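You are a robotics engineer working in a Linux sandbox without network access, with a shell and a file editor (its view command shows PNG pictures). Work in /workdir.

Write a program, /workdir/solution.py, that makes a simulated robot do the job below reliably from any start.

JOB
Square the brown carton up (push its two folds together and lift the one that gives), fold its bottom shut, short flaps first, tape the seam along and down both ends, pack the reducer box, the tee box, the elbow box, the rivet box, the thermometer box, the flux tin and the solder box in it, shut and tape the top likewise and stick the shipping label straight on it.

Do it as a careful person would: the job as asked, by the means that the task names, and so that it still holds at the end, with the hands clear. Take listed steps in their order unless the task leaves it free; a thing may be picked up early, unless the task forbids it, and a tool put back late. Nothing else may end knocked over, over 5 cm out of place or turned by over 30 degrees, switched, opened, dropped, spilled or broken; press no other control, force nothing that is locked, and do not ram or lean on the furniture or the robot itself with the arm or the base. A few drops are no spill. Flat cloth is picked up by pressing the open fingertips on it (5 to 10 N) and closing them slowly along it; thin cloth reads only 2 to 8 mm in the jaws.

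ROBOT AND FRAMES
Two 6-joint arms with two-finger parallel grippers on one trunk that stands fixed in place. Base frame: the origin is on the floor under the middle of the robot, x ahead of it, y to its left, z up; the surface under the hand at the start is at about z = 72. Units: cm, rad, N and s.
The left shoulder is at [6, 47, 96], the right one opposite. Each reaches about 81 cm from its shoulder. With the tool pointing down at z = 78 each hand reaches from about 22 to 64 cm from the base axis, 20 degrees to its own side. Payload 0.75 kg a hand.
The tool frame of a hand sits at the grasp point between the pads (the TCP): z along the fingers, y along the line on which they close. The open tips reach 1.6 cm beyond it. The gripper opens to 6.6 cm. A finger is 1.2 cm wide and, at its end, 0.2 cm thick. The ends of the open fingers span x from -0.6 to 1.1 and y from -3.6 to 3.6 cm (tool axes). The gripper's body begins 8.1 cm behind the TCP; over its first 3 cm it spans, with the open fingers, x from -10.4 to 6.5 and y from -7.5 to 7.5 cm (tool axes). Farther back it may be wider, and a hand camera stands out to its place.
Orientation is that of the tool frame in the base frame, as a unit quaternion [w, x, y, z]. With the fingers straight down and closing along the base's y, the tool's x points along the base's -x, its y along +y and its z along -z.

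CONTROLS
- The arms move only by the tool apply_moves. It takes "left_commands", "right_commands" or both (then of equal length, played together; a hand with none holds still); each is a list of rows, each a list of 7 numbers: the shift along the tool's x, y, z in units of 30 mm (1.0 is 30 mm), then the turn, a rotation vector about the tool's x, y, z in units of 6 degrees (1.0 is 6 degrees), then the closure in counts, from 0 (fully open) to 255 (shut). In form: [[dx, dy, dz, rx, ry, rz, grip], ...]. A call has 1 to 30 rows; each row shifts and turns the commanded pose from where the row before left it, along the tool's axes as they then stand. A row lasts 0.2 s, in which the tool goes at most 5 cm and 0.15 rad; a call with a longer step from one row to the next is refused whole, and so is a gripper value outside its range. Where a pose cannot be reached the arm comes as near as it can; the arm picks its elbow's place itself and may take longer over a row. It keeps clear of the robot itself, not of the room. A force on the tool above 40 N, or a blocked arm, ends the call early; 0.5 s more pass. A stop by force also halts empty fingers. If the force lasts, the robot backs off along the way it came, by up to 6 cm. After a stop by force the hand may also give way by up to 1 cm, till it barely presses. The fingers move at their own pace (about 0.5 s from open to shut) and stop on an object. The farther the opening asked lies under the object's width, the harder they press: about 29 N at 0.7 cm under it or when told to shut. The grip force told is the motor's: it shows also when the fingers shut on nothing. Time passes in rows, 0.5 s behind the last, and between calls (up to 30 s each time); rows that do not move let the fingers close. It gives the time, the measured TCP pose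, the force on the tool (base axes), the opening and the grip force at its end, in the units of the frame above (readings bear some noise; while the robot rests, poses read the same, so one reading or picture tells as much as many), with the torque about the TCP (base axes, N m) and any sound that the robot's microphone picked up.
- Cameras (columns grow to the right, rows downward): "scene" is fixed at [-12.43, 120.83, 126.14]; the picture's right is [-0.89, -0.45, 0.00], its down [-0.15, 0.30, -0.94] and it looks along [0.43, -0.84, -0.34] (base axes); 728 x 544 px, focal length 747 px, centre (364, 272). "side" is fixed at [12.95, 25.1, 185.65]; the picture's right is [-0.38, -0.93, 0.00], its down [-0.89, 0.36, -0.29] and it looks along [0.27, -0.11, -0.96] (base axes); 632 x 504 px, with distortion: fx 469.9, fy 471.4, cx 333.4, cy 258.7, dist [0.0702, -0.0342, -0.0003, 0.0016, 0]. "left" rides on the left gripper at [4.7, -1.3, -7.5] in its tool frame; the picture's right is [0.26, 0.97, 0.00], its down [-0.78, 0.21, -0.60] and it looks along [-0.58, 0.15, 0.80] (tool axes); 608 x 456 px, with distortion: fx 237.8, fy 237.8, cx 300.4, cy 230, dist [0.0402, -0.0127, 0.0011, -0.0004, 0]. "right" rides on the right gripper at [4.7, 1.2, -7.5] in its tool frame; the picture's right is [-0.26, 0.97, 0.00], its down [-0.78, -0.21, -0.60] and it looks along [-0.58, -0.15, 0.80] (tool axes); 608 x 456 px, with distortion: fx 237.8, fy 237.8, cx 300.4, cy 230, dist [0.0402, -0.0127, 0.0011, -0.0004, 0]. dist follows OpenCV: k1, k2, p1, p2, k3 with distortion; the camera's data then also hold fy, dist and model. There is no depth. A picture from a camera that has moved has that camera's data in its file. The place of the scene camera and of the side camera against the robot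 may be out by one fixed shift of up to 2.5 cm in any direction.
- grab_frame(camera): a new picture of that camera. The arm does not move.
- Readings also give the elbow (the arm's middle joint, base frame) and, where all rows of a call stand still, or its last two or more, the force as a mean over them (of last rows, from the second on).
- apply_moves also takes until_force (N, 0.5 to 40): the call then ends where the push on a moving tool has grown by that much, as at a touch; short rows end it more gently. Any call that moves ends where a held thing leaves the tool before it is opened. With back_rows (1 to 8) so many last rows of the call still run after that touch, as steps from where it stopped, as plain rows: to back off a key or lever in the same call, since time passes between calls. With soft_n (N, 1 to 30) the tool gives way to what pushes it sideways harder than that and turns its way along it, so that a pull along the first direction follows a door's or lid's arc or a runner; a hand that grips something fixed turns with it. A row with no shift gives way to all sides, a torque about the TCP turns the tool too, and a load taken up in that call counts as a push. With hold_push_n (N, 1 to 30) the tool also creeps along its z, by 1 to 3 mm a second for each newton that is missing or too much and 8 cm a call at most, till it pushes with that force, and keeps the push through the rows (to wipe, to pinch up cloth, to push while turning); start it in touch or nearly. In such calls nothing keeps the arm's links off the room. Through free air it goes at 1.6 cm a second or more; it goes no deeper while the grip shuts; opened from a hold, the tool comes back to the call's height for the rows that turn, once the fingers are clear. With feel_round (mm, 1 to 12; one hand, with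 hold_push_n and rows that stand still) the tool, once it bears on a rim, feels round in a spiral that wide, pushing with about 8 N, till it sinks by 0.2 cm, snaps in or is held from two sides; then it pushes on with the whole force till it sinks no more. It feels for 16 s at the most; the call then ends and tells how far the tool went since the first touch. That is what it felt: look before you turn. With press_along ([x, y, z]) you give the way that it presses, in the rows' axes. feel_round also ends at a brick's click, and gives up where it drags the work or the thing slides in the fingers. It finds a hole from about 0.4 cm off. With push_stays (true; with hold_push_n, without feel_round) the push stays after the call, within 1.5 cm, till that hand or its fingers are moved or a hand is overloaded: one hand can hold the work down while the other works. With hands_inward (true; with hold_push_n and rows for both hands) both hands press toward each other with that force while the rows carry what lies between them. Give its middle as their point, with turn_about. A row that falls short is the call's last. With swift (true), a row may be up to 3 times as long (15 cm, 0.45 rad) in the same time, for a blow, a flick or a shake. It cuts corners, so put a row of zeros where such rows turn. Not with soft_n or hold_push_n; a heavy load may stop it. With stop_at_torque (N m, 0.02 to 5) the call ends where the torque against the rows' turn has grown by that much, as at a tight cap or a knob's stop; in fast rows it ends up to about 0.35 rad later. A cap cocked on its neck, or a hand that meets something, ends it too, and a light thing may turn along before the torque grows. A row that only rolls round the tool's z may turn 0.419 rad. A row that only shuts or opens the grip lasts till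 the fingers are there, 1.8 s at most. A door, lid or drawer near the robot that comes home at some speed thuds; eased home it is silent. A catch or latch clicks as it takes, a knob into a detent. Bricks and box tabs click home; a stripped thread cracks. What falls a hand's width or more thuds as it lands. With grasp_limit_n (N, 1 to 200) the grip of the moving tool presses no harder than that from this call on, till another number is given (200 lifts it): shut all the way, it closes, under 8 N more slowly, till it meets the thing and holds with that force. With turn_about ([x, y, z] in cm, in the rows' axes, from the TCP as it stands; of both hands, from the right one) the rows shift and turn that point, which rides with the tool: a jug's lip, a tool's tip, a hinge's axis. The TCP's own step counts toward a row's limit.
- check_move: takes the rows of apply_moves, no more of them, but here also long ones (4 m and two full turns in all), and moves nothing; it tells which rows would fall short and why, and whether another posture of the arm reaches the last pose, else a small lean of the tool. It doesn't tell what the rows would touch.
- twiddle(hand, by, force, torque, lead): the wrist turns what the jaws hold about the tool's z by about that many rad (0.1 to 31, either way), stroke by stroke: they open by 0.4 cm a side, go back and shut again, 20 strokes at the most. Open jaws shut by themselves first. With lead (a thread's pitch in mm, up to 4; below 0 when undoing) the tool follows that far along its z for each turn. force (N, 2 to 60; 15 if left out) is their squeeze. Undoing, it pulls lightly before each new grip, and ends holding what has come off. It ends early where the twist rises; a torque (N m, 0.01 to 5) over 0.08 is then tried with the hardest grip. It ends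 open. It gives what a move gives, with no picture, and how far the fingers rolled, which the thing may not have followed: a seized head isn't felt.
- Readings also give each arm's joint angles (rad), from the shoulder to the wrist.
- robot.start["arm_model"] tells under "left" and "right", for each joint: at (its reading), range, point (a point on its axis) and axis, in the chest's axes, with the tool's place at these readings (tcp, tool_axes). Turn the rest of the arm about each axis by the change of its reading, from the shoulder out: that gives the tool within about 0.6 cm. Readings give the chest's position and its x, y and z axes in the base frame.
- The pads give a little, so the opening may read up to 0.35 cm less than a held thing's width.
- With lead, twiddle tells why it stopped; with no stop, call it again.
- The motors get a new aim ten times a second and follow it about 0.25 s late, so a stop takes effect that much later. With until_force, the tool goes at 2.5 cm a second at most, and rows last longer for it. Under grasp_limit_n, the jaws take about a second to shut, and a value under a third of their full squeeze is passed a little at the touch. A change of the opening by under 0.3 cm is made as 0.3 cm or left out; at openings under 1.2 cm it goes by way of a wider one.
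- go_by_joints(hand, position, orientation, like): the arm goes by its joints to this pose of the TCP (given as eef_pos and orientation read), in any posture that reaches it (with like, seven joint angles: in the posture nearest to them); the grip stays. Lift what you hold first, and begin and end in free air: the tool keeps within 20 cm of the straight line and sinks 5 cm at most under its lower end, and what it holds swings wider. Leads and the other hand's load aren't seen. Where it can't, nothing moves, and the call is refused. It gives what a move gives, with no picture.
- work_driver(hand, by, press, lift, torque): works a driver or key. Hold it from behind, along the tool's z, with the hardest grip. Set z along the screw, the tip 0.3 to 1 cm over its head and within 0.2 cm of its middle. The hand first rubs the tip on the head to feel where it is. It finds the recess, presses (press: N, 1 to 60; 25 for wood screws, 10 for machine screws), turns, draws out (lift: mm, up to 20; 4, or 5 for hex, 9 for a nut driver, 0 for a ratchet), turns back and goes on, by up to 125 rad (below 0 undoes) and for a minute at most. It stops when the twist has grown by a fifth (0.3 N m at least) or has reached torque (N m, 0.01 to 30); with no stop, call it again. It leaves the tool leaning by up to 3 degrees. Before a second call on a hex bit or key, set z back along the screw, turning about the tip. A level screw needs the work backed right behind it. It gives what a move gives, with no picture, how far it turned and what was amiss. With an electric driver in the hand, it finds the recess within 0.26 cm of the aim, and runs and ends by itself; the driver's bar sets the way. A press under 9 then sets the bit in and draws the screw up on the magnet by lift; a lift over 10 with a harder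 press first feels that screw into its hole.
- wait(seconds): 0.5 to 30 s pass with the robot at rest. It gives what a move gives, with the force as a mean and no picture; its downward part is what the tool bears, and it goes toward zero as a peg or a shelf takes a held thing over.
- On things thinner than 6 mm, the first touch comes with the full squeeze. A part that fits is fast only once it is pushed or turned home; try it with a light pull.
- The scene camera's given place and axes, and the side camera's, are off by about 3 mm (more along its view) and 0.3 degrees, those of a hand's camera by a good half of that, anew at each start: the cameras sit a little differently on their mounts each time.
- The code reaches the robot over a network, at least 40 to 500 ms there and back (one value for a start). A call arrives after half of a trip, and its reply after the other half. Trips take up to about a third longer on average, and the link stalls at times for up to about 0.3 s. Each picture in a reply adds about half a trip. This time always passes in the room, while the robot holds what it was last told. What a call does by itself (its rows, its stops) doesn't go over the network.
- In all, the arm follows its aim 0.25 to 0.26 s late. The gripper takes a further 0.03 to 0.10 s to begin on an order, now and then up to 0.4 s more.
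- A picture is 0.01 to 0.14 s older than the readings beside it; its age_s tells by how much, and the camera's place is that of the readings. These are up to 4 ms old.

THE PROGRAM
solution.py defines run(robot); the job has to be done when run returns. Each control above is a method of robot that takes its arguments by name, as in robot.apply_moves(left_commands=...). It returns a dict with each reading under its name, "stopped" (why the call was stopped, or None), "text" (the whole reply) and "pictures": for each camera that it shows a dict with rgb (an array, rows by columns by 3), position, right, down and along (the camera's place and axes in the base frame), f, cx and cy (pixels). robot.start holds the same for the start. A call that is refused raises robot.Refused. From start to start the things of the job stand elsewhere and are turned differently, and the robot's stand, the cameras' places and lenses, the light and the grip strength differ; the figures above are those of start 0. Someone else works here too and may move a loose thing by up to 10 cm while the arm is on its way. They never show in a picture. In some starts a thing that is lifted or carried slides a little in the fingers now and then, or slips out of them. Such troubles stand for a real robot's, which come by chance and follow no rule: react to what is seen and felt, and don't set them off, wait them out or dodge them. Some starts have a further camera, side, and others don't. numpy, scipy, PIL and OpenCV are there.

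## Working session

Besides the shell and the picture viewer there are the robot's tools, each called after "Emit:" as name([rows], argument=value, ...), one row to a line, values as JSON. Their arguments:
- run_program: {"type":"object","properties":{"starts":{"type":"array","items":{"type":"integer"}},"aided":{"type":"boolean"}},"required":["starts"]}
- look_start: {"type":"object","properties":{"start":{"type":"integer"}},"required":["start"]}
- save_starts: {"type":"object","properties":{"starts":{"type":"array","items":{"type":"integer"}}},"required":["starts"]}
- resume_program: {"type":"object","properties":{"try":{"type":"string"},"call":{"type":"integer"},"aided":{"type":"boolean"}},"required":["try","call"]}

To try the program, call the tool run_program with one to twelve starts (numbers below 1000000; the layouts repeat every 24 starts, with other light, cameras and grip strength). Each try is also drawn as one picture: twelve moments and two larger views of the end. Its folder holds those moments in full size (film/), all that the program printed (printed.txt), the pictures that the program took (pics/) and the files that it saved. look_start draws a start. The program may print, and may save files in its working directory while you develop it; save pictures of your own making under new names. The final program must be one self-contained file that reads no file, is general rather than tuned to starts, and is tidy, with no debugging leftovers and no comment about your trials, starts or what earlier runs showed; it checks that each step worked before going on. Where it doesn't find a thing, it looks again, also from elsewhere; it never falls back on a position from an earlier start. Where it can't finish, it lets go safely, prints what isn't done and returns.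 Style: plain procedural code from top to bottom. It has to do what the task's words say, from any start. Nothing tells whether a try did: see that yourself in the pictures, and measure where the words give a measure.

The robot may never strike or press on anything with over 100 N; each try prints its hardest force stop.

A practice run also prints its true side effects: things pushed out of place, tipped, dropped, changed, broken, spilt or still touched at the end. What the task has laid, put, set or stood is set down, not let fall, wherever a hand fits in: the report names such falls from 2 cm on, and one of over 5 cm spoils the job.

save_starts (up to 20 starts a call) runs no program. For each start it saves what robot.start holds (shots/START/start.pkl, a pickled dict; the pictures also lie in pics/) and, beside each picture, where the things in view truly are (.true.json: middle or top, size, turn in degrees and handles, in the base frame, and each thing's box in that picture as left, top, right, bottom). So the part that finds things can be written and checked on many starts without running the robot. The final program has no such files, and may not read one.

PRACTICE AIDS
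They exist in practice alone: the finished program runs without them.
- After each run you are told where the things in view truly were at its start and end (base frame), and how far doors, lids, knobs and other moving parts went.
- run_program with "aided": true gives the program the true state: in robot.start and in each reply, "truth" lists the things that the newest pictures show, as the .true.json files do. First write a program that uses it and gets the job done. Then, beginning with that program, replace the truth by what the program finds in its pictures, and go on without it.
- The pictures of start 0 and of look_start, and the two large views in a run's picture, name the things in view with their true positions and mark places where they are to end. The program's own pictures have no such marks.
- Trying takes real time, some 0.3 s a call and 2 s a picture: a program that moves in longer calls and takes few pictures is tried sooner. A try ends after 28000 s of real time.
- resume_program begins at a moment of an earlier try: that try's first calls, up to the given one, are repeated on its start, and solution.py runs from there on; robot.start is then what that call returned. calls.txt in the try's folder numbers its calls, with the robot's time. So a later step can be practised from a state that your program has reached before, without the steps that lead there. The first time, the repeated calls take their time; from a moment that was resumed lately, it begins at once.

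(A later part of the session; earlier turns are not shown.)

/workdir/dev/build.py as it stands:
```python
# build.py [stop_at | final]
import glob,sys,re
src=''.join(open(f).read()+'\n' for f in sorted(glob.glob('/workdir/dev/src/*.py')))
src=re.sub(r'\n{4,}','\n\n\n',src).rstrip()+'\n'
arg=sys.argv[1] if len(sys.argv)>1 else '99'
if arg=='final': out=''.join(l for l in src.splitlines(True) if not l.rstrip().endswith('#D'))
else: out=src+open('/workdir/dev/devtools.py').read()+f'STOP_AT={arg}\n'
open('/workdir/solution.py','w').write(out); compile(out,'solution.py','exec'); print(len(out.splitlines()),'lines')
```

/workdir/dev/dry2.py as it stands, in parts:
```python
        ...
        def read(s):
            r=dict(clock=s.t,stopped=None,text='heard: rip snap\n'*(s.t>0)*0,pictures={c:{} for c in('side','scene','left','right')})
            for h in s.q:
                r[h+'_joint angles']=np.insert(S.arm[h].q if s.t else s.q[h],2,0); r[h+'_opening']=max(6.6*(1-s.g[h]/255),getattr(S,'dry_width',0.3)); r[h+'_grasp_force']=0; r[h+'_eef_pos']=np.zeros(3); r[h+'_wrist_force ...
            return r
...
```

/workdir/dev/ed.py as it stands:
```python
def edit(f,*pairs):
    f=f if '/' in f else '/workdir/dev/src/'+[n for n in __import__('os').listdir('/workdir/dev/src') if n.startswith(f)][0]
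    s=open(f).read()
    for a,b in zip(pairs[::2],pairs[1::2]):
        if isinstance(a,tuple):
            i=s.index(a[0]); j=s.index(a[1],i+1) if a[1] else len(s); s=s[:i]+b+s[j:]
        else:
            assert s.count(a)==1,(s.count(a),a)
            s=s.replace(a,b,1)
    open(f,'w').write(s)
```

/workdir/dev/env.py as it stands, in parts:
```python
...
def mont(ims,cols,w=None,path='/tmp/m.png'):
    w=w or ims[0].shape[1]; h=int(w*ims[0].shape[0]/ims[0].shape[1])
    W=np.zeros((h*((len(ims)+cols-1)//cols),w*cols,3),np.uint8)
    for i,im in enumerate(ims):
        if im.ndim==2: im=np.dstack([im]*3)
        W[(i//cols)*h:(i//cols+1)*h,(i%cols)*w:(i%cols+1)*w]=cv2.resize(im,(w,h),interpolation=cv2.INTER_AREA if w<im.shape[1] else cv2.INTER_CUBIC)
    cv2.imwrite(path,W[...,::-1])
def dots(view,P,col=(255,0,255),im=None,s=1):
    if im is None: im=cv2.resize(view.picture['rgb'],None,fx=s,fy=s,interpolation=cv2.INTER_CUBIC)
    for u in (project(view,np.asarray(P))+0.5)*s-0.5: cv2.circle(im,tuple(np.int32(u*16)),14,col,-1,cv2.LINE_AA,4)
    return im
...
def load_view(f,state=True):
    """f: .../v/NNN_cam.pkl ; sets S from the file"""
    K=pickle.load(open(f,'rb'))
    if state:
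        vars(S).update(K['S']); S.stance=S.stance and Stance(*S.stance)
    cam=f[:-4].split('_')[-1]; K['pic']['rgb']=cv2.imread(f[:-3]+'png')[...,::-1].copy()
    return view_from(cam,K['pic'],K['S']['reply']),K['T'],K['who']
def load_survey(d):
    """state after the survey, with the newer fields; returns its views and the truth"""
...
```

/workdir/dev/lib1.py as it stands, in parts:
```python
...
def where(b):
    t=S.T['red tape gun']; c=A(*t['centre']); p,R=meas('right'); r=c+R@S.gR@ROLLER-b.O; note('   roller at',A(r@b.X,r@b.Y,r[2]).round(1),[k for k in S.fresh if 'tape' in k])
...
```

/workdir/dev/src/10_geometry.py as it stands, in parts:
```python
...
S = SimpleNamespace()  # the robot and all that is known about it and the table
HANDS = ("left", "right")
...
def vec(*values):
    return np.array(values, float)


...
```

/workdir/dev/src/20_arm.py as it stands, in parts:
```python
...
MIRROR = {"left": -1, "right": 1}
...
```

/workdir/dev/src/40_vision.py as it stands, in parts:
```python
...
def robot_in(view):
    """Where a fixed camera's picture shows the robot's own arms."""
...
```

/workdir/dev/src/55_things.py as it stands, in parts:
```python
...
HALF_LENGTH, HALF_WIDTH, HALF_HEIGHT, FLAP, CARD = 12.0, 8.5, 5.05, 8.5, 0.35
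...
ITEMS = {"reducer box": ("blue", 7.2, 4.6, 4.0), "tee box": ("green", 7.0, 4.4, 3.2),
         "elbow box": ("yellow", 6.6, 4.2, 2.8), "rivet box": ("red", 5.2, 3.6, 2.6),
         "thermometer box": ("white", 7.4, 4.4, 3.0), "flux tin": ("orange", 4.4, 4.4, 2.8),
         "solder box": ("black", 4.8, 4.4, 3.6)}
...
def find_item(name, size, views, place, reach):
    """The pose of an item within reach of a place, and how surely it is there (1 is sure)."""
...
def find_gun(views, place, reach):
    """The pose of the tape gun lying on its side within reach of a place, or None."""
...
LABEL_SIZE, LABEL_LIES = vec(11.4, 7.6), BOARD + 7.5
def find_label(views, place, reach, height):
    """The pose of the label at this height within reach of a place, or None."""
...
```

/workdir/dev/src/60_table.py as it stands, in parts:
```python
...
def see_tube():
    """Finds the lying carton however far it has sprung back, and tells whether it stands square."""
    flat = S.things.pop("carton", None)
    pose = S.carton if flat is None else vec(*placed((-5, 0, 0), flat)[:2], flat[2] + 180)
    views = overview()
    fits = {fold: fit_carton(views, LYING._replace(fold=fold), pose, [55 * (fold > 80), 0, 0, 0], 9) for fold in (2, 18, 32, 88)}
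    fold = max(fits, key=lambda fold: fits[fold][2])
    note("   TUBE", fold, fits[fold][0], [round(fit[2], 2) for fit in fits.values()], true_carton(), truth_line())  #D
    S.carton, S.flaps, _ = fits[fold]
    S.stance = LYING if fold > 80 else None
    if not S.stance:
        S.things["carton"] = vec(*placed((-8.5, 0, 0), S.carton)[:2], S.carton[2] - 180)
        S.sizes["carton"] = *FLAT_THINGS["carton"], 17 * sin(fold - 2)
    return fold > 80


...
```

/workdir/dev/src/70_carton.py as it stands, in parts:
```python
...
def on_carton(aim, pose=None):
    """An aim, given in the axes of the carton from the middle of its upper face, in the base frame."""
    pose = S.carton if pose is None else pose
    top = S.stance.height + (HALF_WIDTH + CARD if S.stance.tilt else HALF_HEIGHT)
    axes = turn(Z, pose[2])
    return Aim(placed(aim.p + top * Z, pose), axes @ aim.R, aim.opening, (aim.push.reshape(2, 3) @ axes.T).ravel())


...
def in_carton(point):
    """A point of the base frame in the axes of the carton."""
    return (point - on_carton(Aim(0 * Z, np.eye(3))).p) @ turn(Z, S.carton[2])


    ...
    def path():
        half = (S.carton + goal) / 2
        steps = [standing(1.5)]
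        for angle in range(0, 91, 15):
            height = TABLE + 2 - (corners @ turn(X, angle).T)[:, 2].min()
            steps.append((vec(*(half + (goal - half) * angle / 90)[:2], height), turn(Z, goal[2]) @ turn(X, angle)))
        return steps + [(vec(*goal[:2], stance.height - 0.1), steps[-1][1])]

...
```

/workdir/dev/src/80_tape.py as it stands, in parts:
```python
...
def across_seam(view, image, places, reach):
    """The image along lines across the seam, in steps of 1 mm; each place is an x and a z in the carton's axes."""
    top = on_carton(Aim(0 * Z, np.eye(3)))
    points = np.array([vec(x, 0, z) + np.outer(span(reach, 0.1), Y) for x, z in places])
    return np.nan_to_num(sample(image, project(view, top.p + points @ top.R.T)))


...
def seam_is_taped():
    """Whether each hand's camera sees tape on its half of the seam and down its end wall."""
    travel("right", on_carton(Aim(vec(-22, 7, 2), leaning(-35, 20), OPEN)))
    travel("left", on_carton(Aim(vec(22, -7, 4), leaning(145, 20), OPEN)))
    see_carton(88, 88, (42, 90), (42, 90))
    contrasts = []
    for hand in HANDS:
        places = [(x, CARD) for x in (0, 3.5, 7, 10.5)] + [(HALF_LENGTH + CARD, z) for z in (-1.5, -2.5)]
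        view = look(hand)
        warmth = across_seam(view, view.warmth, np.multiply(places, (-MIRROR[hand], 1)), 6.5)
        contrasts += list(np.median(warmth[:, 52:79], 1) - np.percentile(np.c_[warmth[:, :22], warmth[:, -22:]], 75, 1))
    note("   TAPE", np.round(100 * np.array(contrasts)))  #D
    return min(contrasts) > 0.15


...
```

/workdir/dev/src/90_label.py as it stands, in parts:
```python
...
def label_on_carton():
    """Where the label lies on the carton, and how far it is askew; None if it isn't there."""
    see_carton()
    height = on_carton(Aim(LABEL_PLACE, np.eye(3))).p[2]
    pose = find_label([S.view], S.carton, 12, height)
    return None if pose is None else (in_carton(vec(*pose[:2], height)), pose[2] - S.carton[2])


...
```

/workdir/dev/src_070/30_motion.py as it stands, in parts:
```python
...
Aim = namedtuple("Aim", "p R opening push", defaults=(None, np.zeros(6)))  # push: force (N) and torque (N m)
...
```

```bash
cd /workdir/dev; cat > /tmp/t1.py <<'EOF'
exec(open('/workdir/dev/env.py').read())
import os
R='/workdir/runs/'
def prep(d):
    V,T=load_survey(R+d); return dict(board=S.board,sizes=S.sizes)
def truth_line(): return ''
def true_carton(): return ''
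for d,calls in (('070_start8',(38,48,56,62,80)),('070_start2',None),('070_start15',(56,)),('070_start16',None)):
    ex=prep(d)
    fs=sorted(glob.glob(R+d+'/v/*_side.pkl'))
    print(d,[os.path.basename(f)[:3] for f in fs])
    for f in fs:
        n=int(os.path.basename(f)[:3])
        if n<20 or n>(85 if calls is None else max(calls)): continue
        v,T,who=load_view(f); vars(S).update(ex); S.sizes=dict(ex['sizes'])
        overview=lambda:[v]
        bw=T.get('left wall',{}).get('now'),T.get('back wall',{}).get('now')
        c=T.get('brown carton')
        print(n,who,'truth',bw,c and (np.round(c['centre'],1),c['yaw']), 'S.carton',getattr(S,'carton',None), 'flat' if 'carton' in S.things else '')
        t=time.time(); r=see_tube(); print('    ->',r,S.things.get('carton'),S.sizes['carton'],round(time.time()-t,1))
EOF
python3 /tmp/t1.py 2>&1 | cut -c1-220
```

```text
070_start8 ['019', '026', '038', '048', '050', '056', '062', '068', '072', '074', '079']
26 see_flat_things:1089 truth (2.0, 178.0) (array([39.6,  1.5, 72.2]), -85.0) S.carton None flat
   TUBE 2 [40.07  1.11 95.15] [0.8, 0.53, 0.46, 0.35]  
    -> False [ 40.83  -7.36 -84.85] (41, 27.1, np.float64(0.0)) 1.7
38 square_up:1247 truth (90.5, 89.5) (array([40.1, -5.1, 72.2]), -87.0) S.carton [40.67 -5.24 94.72] 
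   TUBE 88 [40.57 -4.09 93.72] [0.42, 0.34, 0.36, 0.75]  
    -> True None (41, 27.1, 0) 1.5
48 lock_square:1304 truth (79.4, 100.6) (array([40.1, -5. , 72.2]), -87.0) S.carton [40.57 -4.74 93.72] 
   TUBE 88 [40.67 -6.74 93.72] [0.43, 0.35, 0.45, 0.68]  
    -> True None (41, 27.1, 0) 1.8
50 lock_square:1308 truth (32.7, 147.3) (array([41.9, -5.4, 72.2]), -80.0) S.carton [40.72 -7.39 94.12] 
   TUBE 32 [ 42.57  -5.84 100.32] [0.39, 0.4, 0.62, 0.32]  
    -> False [ 44.09 -14.2  -79.68] (41, 27.1, np.float64(8.499999999999998)) 1.6
56 carry_round:1357 truth (26.5, None) (array([39.8, -4. , 72.2]), -77.0) S.carton [ 40.82 -16.02 100.66] 
   TUBE 32 [ 40.57  -5.62 102.46] [0.39, 0.42, 0.56, 0.48]  
    -> False [ 42.4  -13.92 -77.54] (41, 27.1, np.float64(8.499999999999998)) 1.5
62 tip_over:1370 truth (21.5, 158.5) (array([39.6,  0.3, 72.2]), -80.0) S.carton [ 38.92 -15.02 103.26] 
   TUBE 18 [41.72 -4.82 99.46] [0.36, 0.45, 0.36, 0.44]  
    -> False [ 43.11 -13.2  -80.54] (41, 27.1, np.float64(4.685835048888986)) 1.6
68 fold_short_flaps:1452 truth (21.5, 158.5) (array([39.6,  0.3, 72.2]), -80.0) S.carton [ 35.85  -0.75 102.2 ] 
   TUBE 18 [ 40.05   0.9  100.6 ] [0.48, 0.66, 0.53, 0.42]  
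    -> False [ 41.61  -7.45 -79.4 ] (41, 27.1, np.float64(4.685835048888986)) 1.6
72 fold_short_flaps:1462 truth (21.5, 158.5) (array([39.6,  0.3, 72.2]), -80.0) S.carton [ 37.13  -7.48 101.8 ] 
   TUBE 18 [ 40.28  -0.13 100.4 ] [0.43, 0.6, 0.51, 0.3]  
    -> False [ 41.82  -8.49 -79.6 ] (41, 27.1, np.float64(4.685835048888986)) 1.4
74 fold_short_flaps:1465 truth (21.5, 158.5) (array([39.6,  0.3, 72.2]), -80.0) S.carton [ 37.13  -7.48 101.8 ] 
   TUBE 18 [ 40.03   0.92 100.4 ] [0.47, 0.65, 0.54, 0.41]  
    -> False [ 41.57  -7.44 -79.6 ] (41, 27.1, np.float64(4.685835048888986)) 1.5
79  truth (21.5, 158.5) (array([39.6,  0.3, 72.2]), -80.0) S.carton [ 37.98 -10.58 100.  ] 
   TUBE 18 [ 40.28  -0.18 100.4 ] [0.39, 0.61, 0.49, 0.39]  
    -> False [ 41.82  -8.54 -79.6 ] (41, 27.1, np.float64(4.685835048888986)) 1.5
070_start2 ['019', '026', '037', '047', '049', '055', '061', '064', '070', '073', '079', '080']
26 see_flat_things:1089 truth (2.0, 178.0) (array([40.4, 16.3, 72.2]), -90.0) S.carton [ 40.28  -0.18 100.4 ] flat
   TUBE 2 [40.81 15.63 90.89] [0.63, 0.63, 0.45, 0.3]  
    -> False [ 40.95   7.13 -89.11] (41, 27.1, np.float64(0.0)) 1.6
37 square_up:1247 truth (88.2, 91.8) (array([40.5, 10.3, 72.3]), -89.0) S.carton [40.91  9.21 90.44] 
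   TUBE 88 [40.81 10.06 90.84] [0.48, 0.38, 0.43, 0.73]  
    -> True None (41, 27.1, 0) 1.5
47 lock_square:1304 truth (78.2, 101.8) (array([40.5, 10.5, 72.2]), -89.0) S.carton [40.81  9.36 91.44] 
   TUBE 88 [40.91  7.36 91.04] [0.51, 0.44, 0.37, 0.68]  
    -> True None (41, 27.1, 0) 1.5
49 lock_square:1308 truth (28.6, 151.4) (array([44.2, 10.6, 72.2]), -74.0) S.carton [40.91  6.71 91.04] 
   TUBE 32 [ 44.51  10.01 106.04] [0.41, 0.45, 0.56, 0.48]  
    -> False [ 46.85   1.84 -73.96] (41, 27.1, np.float64(8.499999999999998)) 1.4
55 carry_round:1357 truth (26.4, None) (array([44.2, 10.6, 72.2]), -74.0) S.carton [ 45.09  -3.11 106.37] 
   TUBE 88 [ 44.64  -2.56 105.97] [0.41, 0.39, 0.43, 0.51]  
    -> True None (41, 27.1, 0) 1.6
61 tip_over:1370 truth (17.3, 162.7) (array([43.6, 13.4, 72.2]), -75.0) S.carton [ 44.84  -3.21 106.37] 
   TUBE 88 [ 43.44  -1.01 106.37] [0.4, 0.41, 0.35, 0.5]  
    -> True None (41, 27.1, 0) 1.5
64 carry_round:1357 truth (17.3, None) (array([43.6, 13.4, 72.2]), -75.0) S.carton [ 43.63  -1.65 105.8 ] 
   TUBE 88 [ 43.38  -1.05 106.4 ] [0.4, 0.49, 0.33, 0.52]  
    -> True None (41, 27.1, 0) 1.4
70 tip_over:1370 truth (17.3, 162.7) (array([43.6, 13.4, 72.2]), -75.0) S.carton [ 43.53  -1.65 106.2 ] 
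   TUBE 88 [ 43.53  -1.2  104.8 ] [0.41, 0.48, 0.35, 0.49]  
    -> True None (41, 27.1, 0) 1.8
73 carry_round:1357 truth (17.3, None) (array([43.6, 13.4, 72.2]), -75.0) S.carton [ 43.53  -1.65 106.2 ] 
   TUBE 88 [ 43.38  -1.05 106.2 ] [0.37, 0.51, 0.34, 0.52]  
    -> True None (41, 27.1, 0) 1.6
79 tip_over:1370 truth (17.3, 162.7) (array([43.6, 13.4, 72.2]), -75.0) S.carton [ 43.53  -1.65 106.2 ] 
   TUBE 88 [ 43.53  -1.2  104.8 ] [0.4, 0.49, 0.36, 0.51]  
    -> True None (41, 27.1, 0) 1.6
80  truth (17.3, 162.7) (array([43.6, 13.4, 72.2]), -75.0) S.carton [ 43.63  -1.65 105.8 ] 
   TUBE 88 [ 43.38  -1.05 106.4 ] [0.4, 0.49, 0.36, 0.5]  
    -> True None (41, 27.1, 0) 1.6
070_start15 ['019', '026', '038', '048', '050', '056', '062', '069', '073', '075', '081', '086', '089', '096', '103', '105', '108', '116', '119', '159', '165', '172', '175', '181', '186', '195', '207', '219', '231', '243
26 see_flat_things:1089 truth (2.0, 178.0) (array([39.3, 10.4, 72.2]), -86.0) S.carton [ 43.38  -1.05 106.4 ] flat
   TUBE 2 [38.96  9.98 93.94] [0.75, 0.71, 0.55, 0.42]  
    -> False [ 39.55   1.5  -86.06] (41, 27.1, np.float64(0.0)) 1.7
38 square_up:1247 truth (90.3, 89.7) (array([40.2,  4.3, 72.2]), -88.0) S.carton [39.39  3.67 93.79] 
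   TUBE 88 [40.14  4.92 91.99] [0.45, 0.43, 0.39, 0.78]  
    -> True None (41, 27.1, 0) 1.5
48 lock_square:1304 truth (91.6, 88.4) (array([40.2,  4.3, 72.2]), -88.0) S.carton [40.09  4.32 91.79] 
   TUBE 88 [39.74  5.37 91.79] [0.46, 0.41, 0.39, 0.75]  
    -> True None (41, 27.1, 0) 1.6
50 lock_square:1308 truth (91.2, 88.8) (array([40.3,  4.4, 72.2]), -88.0) S.carton [39.74  4.72 92.19] 
   TUBE 88 [40.19  5.27 91.19] [0.45, 0.44, 0.42, 0.73]  
    -> True None (41, 27.1, 0) 1.6
56 carry_round:1357 truth (86.4, None) (array([40.3,  4.3, 72.2]), -89.0) S.carton [39.89  4.72 91.59] 
   TUBE 88 [40.04  3.87 91.59] [0.48, 0.42, 0.42, 0.95]  
    -> True None (41, 27.1, 0) 1.6
070_start16 ['019', '026', '037', '047', '049', '051', '057', '063', '070', '074', '076', '083', '088', '091', '092']
26 see_flat_things:1089 truth (2.0, 178.0) (array([42.6, 13.4, 72.2]), -89.0) S.carton [40.04  3.87 91.59] flat
   TUBE 2 [42.48 12.66 90.54] [0.76, 0.57, 0.41, 0.38]  
    -> False [ 42.56   4.16 -89.46] (41, 27.1, np.float64(0.0)) 1.4
37 square_up:1247 truth (85.6, 94.4) (array([42.8,  7.6, 72.2]), -89.0) S.carton [42.51  6.38 90.1 ] 
   TUBE 88 [42.66  6.73 91.5 ] [0.42, 0.41, 0.43, 0.77]  
    -> True None (41, 27.1, 0) 1.6
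47 lock_square:1304 truth (86.3, 93.7) (array([42.8,  7.6, 72.2]), -89.0) S.carton [42.66  6.13 91.5 ] 
   TUBE 88 [42.76  6.73 90.1 ] [0.43, 0.4, 0.44, 0.75]  
    -> True None (41, 27.1, 0) 1.4
49 lock_square:1308 truth (87.7, 92.3) (array([44.3,  6.3, 72.2]), -90.0) S.carton [42.76  6.08 90.3 ] 
   TUBE 88 [44.16  5.98 88.9 ] [0.41, 0.4, 0.42, 0.72]  
    -> True None (41, 27.1, 0) 1.5
51 lock_square:1308 truth (87.7, 92.3) (array([44.3,  6.3, 72.2]), -91.0) S.carton [44.11  5.43 89.1 ] 
   TUBE 88 [44.11  5.98 89.3 ] [0.39, 0.37, 0.39, 0.7]  
    -> True None (41, 27.1, 0) 1.4
57 carry_round:1357 truth (86.7, None) (array([43.7,  6.2, 72.2]), -90.0) S.carton [44.11  5.43 89.5 ] 
   TUBE 88 [43.66  5.68 89.3 ] [0.42, 0.41, 0.44, 0.89]  
    -> True None (41, 27.1, 0) 1.6
63 tip_over:1370 truth (86.7, None) (array([29.5, -0.8, 85.6]), -89.0) S.carton [43.71  5.08 89.5 ] 
   TUBE 18 [42.56  6.58 89.5 ] [0.24, 0.32, 0.31, 0.28]  
    -> False [ 42.49  -1.92 -90.5 ] (41, 27.1, np.float64(4.685835048888986)) 1.6
70 fold_short_flaps:1452 truth (86.7, None) (array([29.5, -0.8, 85.6]), -89.0) S.carton [38.38 -1.47 88.53] 
   TUBE 18 [32.08  7.03 88.53] [0.32, 0.39, 0.37, 0.33]  
    -> False [ 31.87  -1.46 -91.47] (41, 27.1, np.float64(4.685835048888986)) 1.8
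74 fold_short_flaps:1462 truth (87.5, 92.5) (array([30. , -0.8, 85.6]), -90.0) S.carton [38.13 -1.12 90.93] 
   TUBE 18 [32.08  5.88 88.53] [0.31, 0.36, 0.36, 0.32]  
    -> False [ 31.87  -2.61 -91.47] (41, 27.1, np.float64(4.685835048888986)) 1.6
76 fold_short_flaps:1465 truth (87.7, 92.3) (array([30. , -0.8, 85.6]), -90.0) S.carton [38.13 -1.12 90.93] 
   TUBE 88 [32.13 -0.77 89.53] [0.29, 0.36, 0.38, 0.39]  
    -> True None (41, 27.1, 0) 1.5
83 fold_far_flap:1479 truth (87.9, 92.0) (array([29.9, -1.1, 85.6]), -90.0) S.carton [38.65 -1.12 90.27] 
   TUBE 18 [32.    5.53 88.47] [0.28, 0.35, 0.33, 0.34]  
    -> False [ 31.77  -2.96 -91.53] (41, 27.1, np.float64(4.685835048888986)) 1.6
```

```bash
cd /workdir/dev; cat > /tmp/t2.py <<'EOF'
exec(open('/workdir/dev/env.py').read())
import os
R='/workdir/runs/'; d='070_start15'
V,T=load_survey(R+d); ex=dict(board=S.board,sizes=S.sizes)
for f in sorted(glob.glob(R+d+'/v/*.pkl')):
    K=pickle.load(open(f,'rb')); print(os.path.basename(f)[:-4],K['who'],end=' | ')
print()
def L(n):
    f=glob.glob(R+d+f'/v/{n:03d}_*.pkl')[0]; r=load_view(f); vars(S).update(ex); return r
ims=[]
for grp in ((159,160,161),(373,374,375)):
    for n in grp:
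        v,T,who=L(n)
        if v.camera not in HANDS: continue
        hand=v.camera
        places = [(x, CARD) for x in (0, 3.5, 7, 10.5)] + [(HALF_LENGTH + CARD, z) for z in (-1.5, -2.5)]
        warmth = across_seam(v, v.warmth, np.multiply(places, (-MIRROR[hand], 1)), 6.5)
        print(n,hand,np.median(warmth[:, 52:79], 1) - np.percentile(np.c_[warmth[:, :22], warmth[:, -22:]], 75, 1))
        top = on_carton(Aim(0 * Z, np.eye(3)))
        P=np.array([vec(x,y,z) for x,z in np.multiply(places, (-MIRROR[hand], 1)) for y in (-6.5,-4.3,-1.3,1.3,4.3,6.5)])
        ims.append(dots(v,top.p+P@top.R.T))
mont(ims,2)
EOF
python3 /tmp/t2.py 2>&1 | cut -c1-3000
```

```text
002_left survey:1070 | 003_right survey:1070 | 005_left survey:1070 | 006_right survey:1070 | 008_left survey:1070 | 009_right survey:1070 | 011_left survey:1070 | 012_right survey:1070 | 014_left survey:1070 | 015_right survey:1070 | 017_left survey:1070 | 018_right survey:1070 | 019_side survey:1071 | 026_side see_flat_things:1089 | 038_side square_up:1247 | 048_side lock_square:1304 | 050_side lock_square:1308 | 056_side carry_round:1357 | 062_side tip_over:1370 | 069_side fold_short_flaps:1452 | 073_side fold_short_flaps:1462 | 075_side fold_short_flaps:1465 | 081_side fold_far_flap:1479 | 086_side fold_far_flap:1486 | 089_side turn_for_taping:1496 | 096_side turn_for_taping:1506 | 103_side fold_near_flap:1519 | 105_side fold_near_flap:1522 | 108_side take_gun:1626 | 109_right take_gun:1626 | 116_side run_tape:1725 | 119_side run_tape:1729 | 121_right see_grip:1568 | 122_left see_roller_on_seam:1593 | 128_right see_grip:1568 | 130_left see_roller_on_seam:1593 | 152_right see_grip:1568 | 159_side seam_is_taped:1752 | 160_left seam_is_taped:1754 | 161_right seam_is_taped:1754 | 165_side carry_round:1357 |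 172_side tip_over:1370 | 175_side carry_round:1357 | 181_side tip_over:1370 | 186_side spread_long_flaps:1794 | 194_left pack:1853 | 195_side pack:1858 | 204_left compare_packed:2063 | 206_left pack:1853 | 207_side pack:1858 | 216_left compare_packed:2063 | 218_left pack:1853 | 219_side pack:1858 | 228_left compare_packed:2063 | 230_left pack:1853 | 231_side pack:1858 | 240_left compare_packed:2063 | 242_left pack:1853 | 243_side pack:1858 | 252_left compare_packed:2063 | 254_left pack:1853 | 255_side pack:1858 | 264_left compare_packed:2063 | 266_left pack:1853 | 267_side pack:1858 | 276_left compare_packed:2063 | 279_side fold_short_flaps:1452 | 285_side fold_short_flaps:1462 | 287_side fold_short_flaps:1465 | 292_side fold_far_flap:1479 | 297_side fold_far_flap:1486 | 300_side turn_for_taping:1496 | 307_side turn_for_taping:1506 | 314_side fold_near_flap:1519 | 316_side fold_near_flap:1522 | 319_side take_gun:1626 | 320_right take_gun:1626 | 327_side run_tape:1725 | 330_side run_tape:1729 | 332_right see_grip:1568 | 333_left see_roller_on_seam:1593 | 339_right see_grip:1568 | 341_left see_roller_on_seam:1593 | 366_right see_grip:1568 | 373_side seam_is_taped:1752 | 374_left seam_is_taped:1754 | 375_right seam_is_taped:1754 | 378_side stick_label:1898 | 385_side stick_label:1910 | 386_right stick_label:1911 | 388_right stick_label:1914 | 389_side stick_label:1914 | 390_scene stick_label:1914 | 404_side stick_label:1927 | 405_scene stick_label:1927 | 
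160 left [0.58 0.66 0.65 0.65 0.89 0.88]
161 right [0.59 0.57 0.51 0.5  0.59 0.62]
374 left [0.56 0.66 0.67 0.63 0.82 0.75]
375 right [0.7  0.62 0.51 0.5  0.57 0.55]
```

```bash
cd /workdir/dev; cat > /tmp/t3.py <<'EOF'
exec(open('/workdir/dev/env.py').read())
import os
R='/workdir/runs/'; d='070_start15'
V,T=load_survey(R+d); ex=dict(board=S.board,sizes=S.sizes)
def L(n):
    f=glob.glob(R+d+f'/v/{n:03d}_*.pkl')[0]; r=load_view(f); vars(S).update(ex); return r
def compare_carton(*a): pass
for a,b in ((108,109),(319,320)):
    v,T,_=L(a); w=L(b)[0]; print('gun',find_gun([v,w],S.things['tape gun'],14),T.get('red tape gun',{}).get('centre'),T.get('red tape gun',{}).get('yaw'), find_gun([v],S.things['tape gun'],14))
v,T,_=L(378); pose=S.things['label feeder']; print('label',find_label([v],pose,14,LABEL_LIES),T['shipping label']['centre'],T['shipping label']['yaw'])
ims=[np.where(robot_in(v)[...,None],v.picture['rgb']//2,v.picture['rgb'])]
v,T,_=L(385); print('empty feeder',find_label([v],pose,2,LABEL_LIES))
ims+=[np.where(robot_in(v)[...,None],v.picture['rgb']//2,v.picture['rgb'])]
v,T,_=L(404); look=lambda c:v; print('on carton',label_on_carton(),in_carton(vec(*T['shipping label']['centre'])))
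ims+=[v.picture['rgb']]
v,T,_=L(378); look=lambda c:v; print('not on carton',label_on_carton())
for n in (252,276):
    v,T,_=L(n)
    for name in ITEMS:
        length,width,height=ITEMS[name][1:]
        fits = {size: find_item(name, size, [v], S.carton, 24) for size in ((length, width, height), (length, height, width), (width, height, length))}
        size = max(fits, key=lambda size: fits[size][1]); print(n,name,size,fits[size],T.get(name,{}).get('centre'))
ims+=[v.picture['rgb']]
mont(ims,2)
EOF
python3 /tmp/t3.py 2>&1 | grep -v "   found [^gl]" | cut -c1-200
```

```text
   found gun [ 48.75 -27.24  -4.  ] 0.87 0.56
   found gun [ 48.75 -27.24  -4.4 ] 0.74 0.54
gun [ 48.75 -27.24  -4.  ] [49.0, -27.3, 76.1] -4.0 [ 48.75 -27.24  -4.4 ]
   found gun [ 48.15 -27.04  -4.  ] 0.81 0.55
   found gun [ 48.15 -27.04  -4.8 ] 0.82 0.53
gun [ 48.15 -27.04  -4.  ] [48.5, -27.1, 76.1] -5.0 [ 48.15 -27.04  -4.8 ]
   found label [ 54.8 -43.9  -4.3] 0.79 0.59
label [ 54.8 -43.9  -4.3] [54.9, -43.6, 80.7] -94.0
empty feeder None
   found label [ 37.   -1.4 147. ] 0.84 0.62
on carton (array([0.16, 4.66, 0.35]), np.float64(0.4000000000000057)) [-0.12  4.36  0.05]
not on carton None
252 reducer box (7.2, 4.6, 4.0) (array([41.6, -3.1, 88. ]), np.float64(1.2777558856285176)) [41.5, -2.8, 74.7]
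252 tee box (7.0, 4.4, 3.2) (array([41.1, 13.8, 87.2]), np.float64(1.3137268908309576)) [41.2, 13.8, 74.3]
252 elbow box (6.6, 4.2, 2.8) (array([40.8,  5.9, 88.8]), np.float64(1.5312580295224005)) [40.9, 6.0, 73.9]
252 rivet box (5.2, 3.6, 2.6) (array([32.6, -3.6, 89.6]), np.float64(1.527683040495032)) [32.8, -3.3, 74.0]
252 thermometer box (7.4, 3.0, 4.4) (array([33.1, 13.7, 90. ]), np.float64(0.6586111558979898)) [32.6, 13.5, 74.2]
252 flux tin (4.4, 4.4, 2.8) (array([53. , -5.5,  6. ]), 0) [53.0, 42.3, 74.6]
252 solder box (4.8, 4.4, 3.6) (array([ 31.1,  14.9, 267.6]), np.float64(0.7981505086405724)) [62.7, 33.6, 75.0]
276 reducer box (7.2, 4.6, 4.0) (array([41.6, -3.1, 88. ]), np.float64(1.2139227455217163)) [41.5, -2.8, 74.7]
276 tee box (7.0, 4.4, 3.2) (array([41.1, 13.8, 87.2]), np.float64(1.3370325163605128)) [41.2, 13.8, 74.3]
276 elbow box (6.6, 4.2, 2.8) (array([40.8,  6. , 88.8]), np.float64(1.5518706692063913)) [40.8, 6.0, 73.9]
276 rivet box (5.2, 3.6, 2.6) (array([32.6, -3.5, 89.6]), np.float64(1.5468259665844597)) [32.8, -3.3, 74.0]
276 thermometer box (4.4, 3.0, 7.4) (array([33.2, 11.6, 88.4]), np.float64(0.7232420869373594)) [32.6, 13.5, 74.2]
276 flux tin (4.4, 4.4, 2.8) (array([55. ,  8.5,  0. ]), 0) [32.2, 2.5, 74.0]
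276 solder box (4.8, 4.4, 3.6) (array([ 32.5,   7.6, 179.2]), np.float64(1.0237047587146453)) [32.7, 7.0, 74.3]
```

View /tmp/m.png

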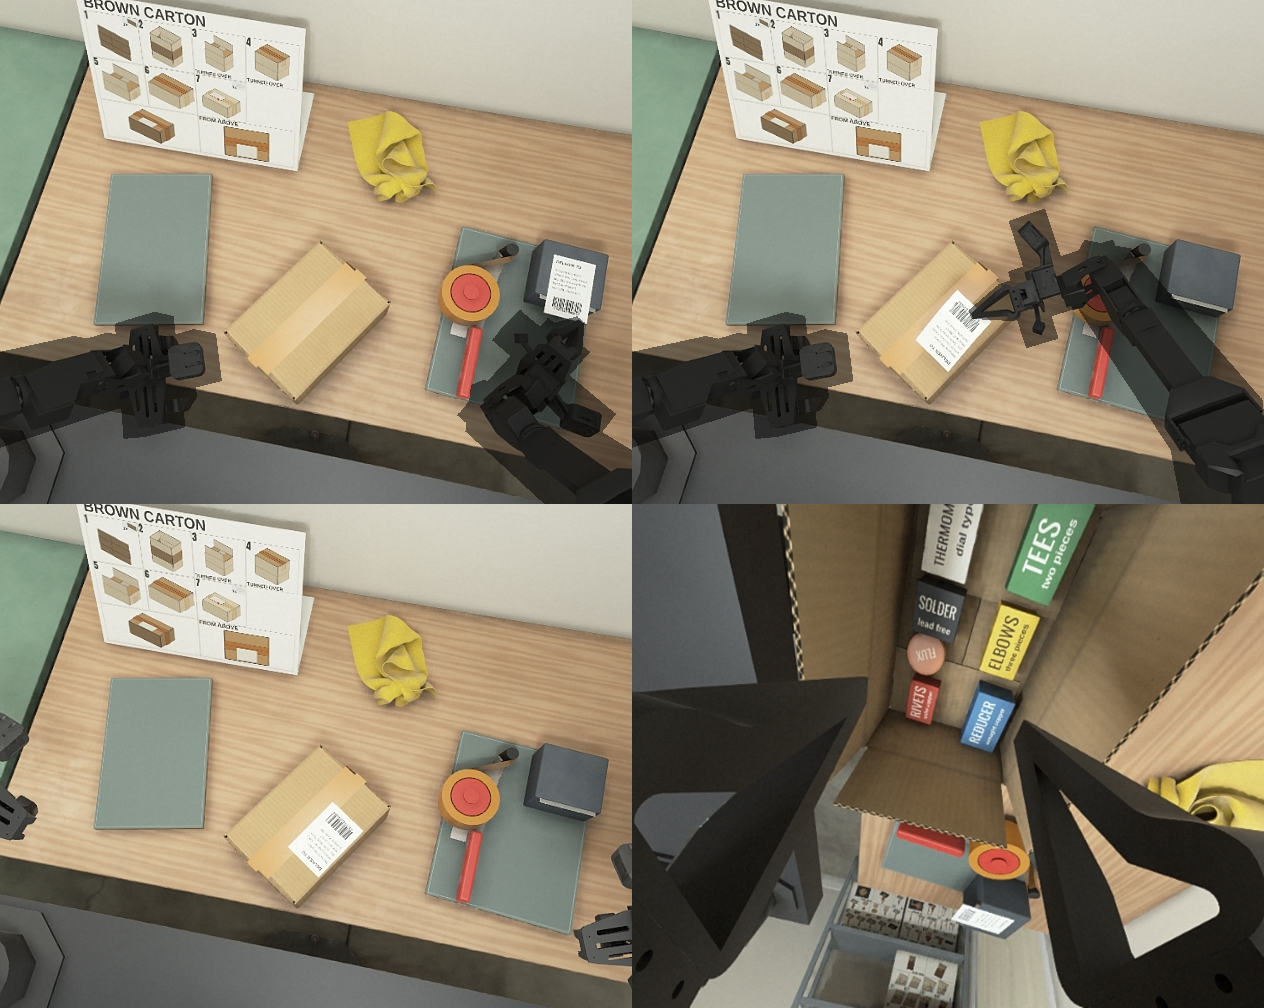

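```bash
cd /workdir/dev; python3 - <<'EOF'
exec(open('ed.py').read())
edit('60','[55 * (fold > 80), 0, 0, 0], 9) for fold in (2, 18, 32, 88)}','[55 * (fold > 80), 0, 0, 0], 15 if S.failures else 9)\n            for fold in (2, 18, 32, 88)}')
edit('80','return min(contrasts) > 0.15','return min(contrasts) > 0.2')
EOF
python3 build.py
```

```text
2291 lines
```

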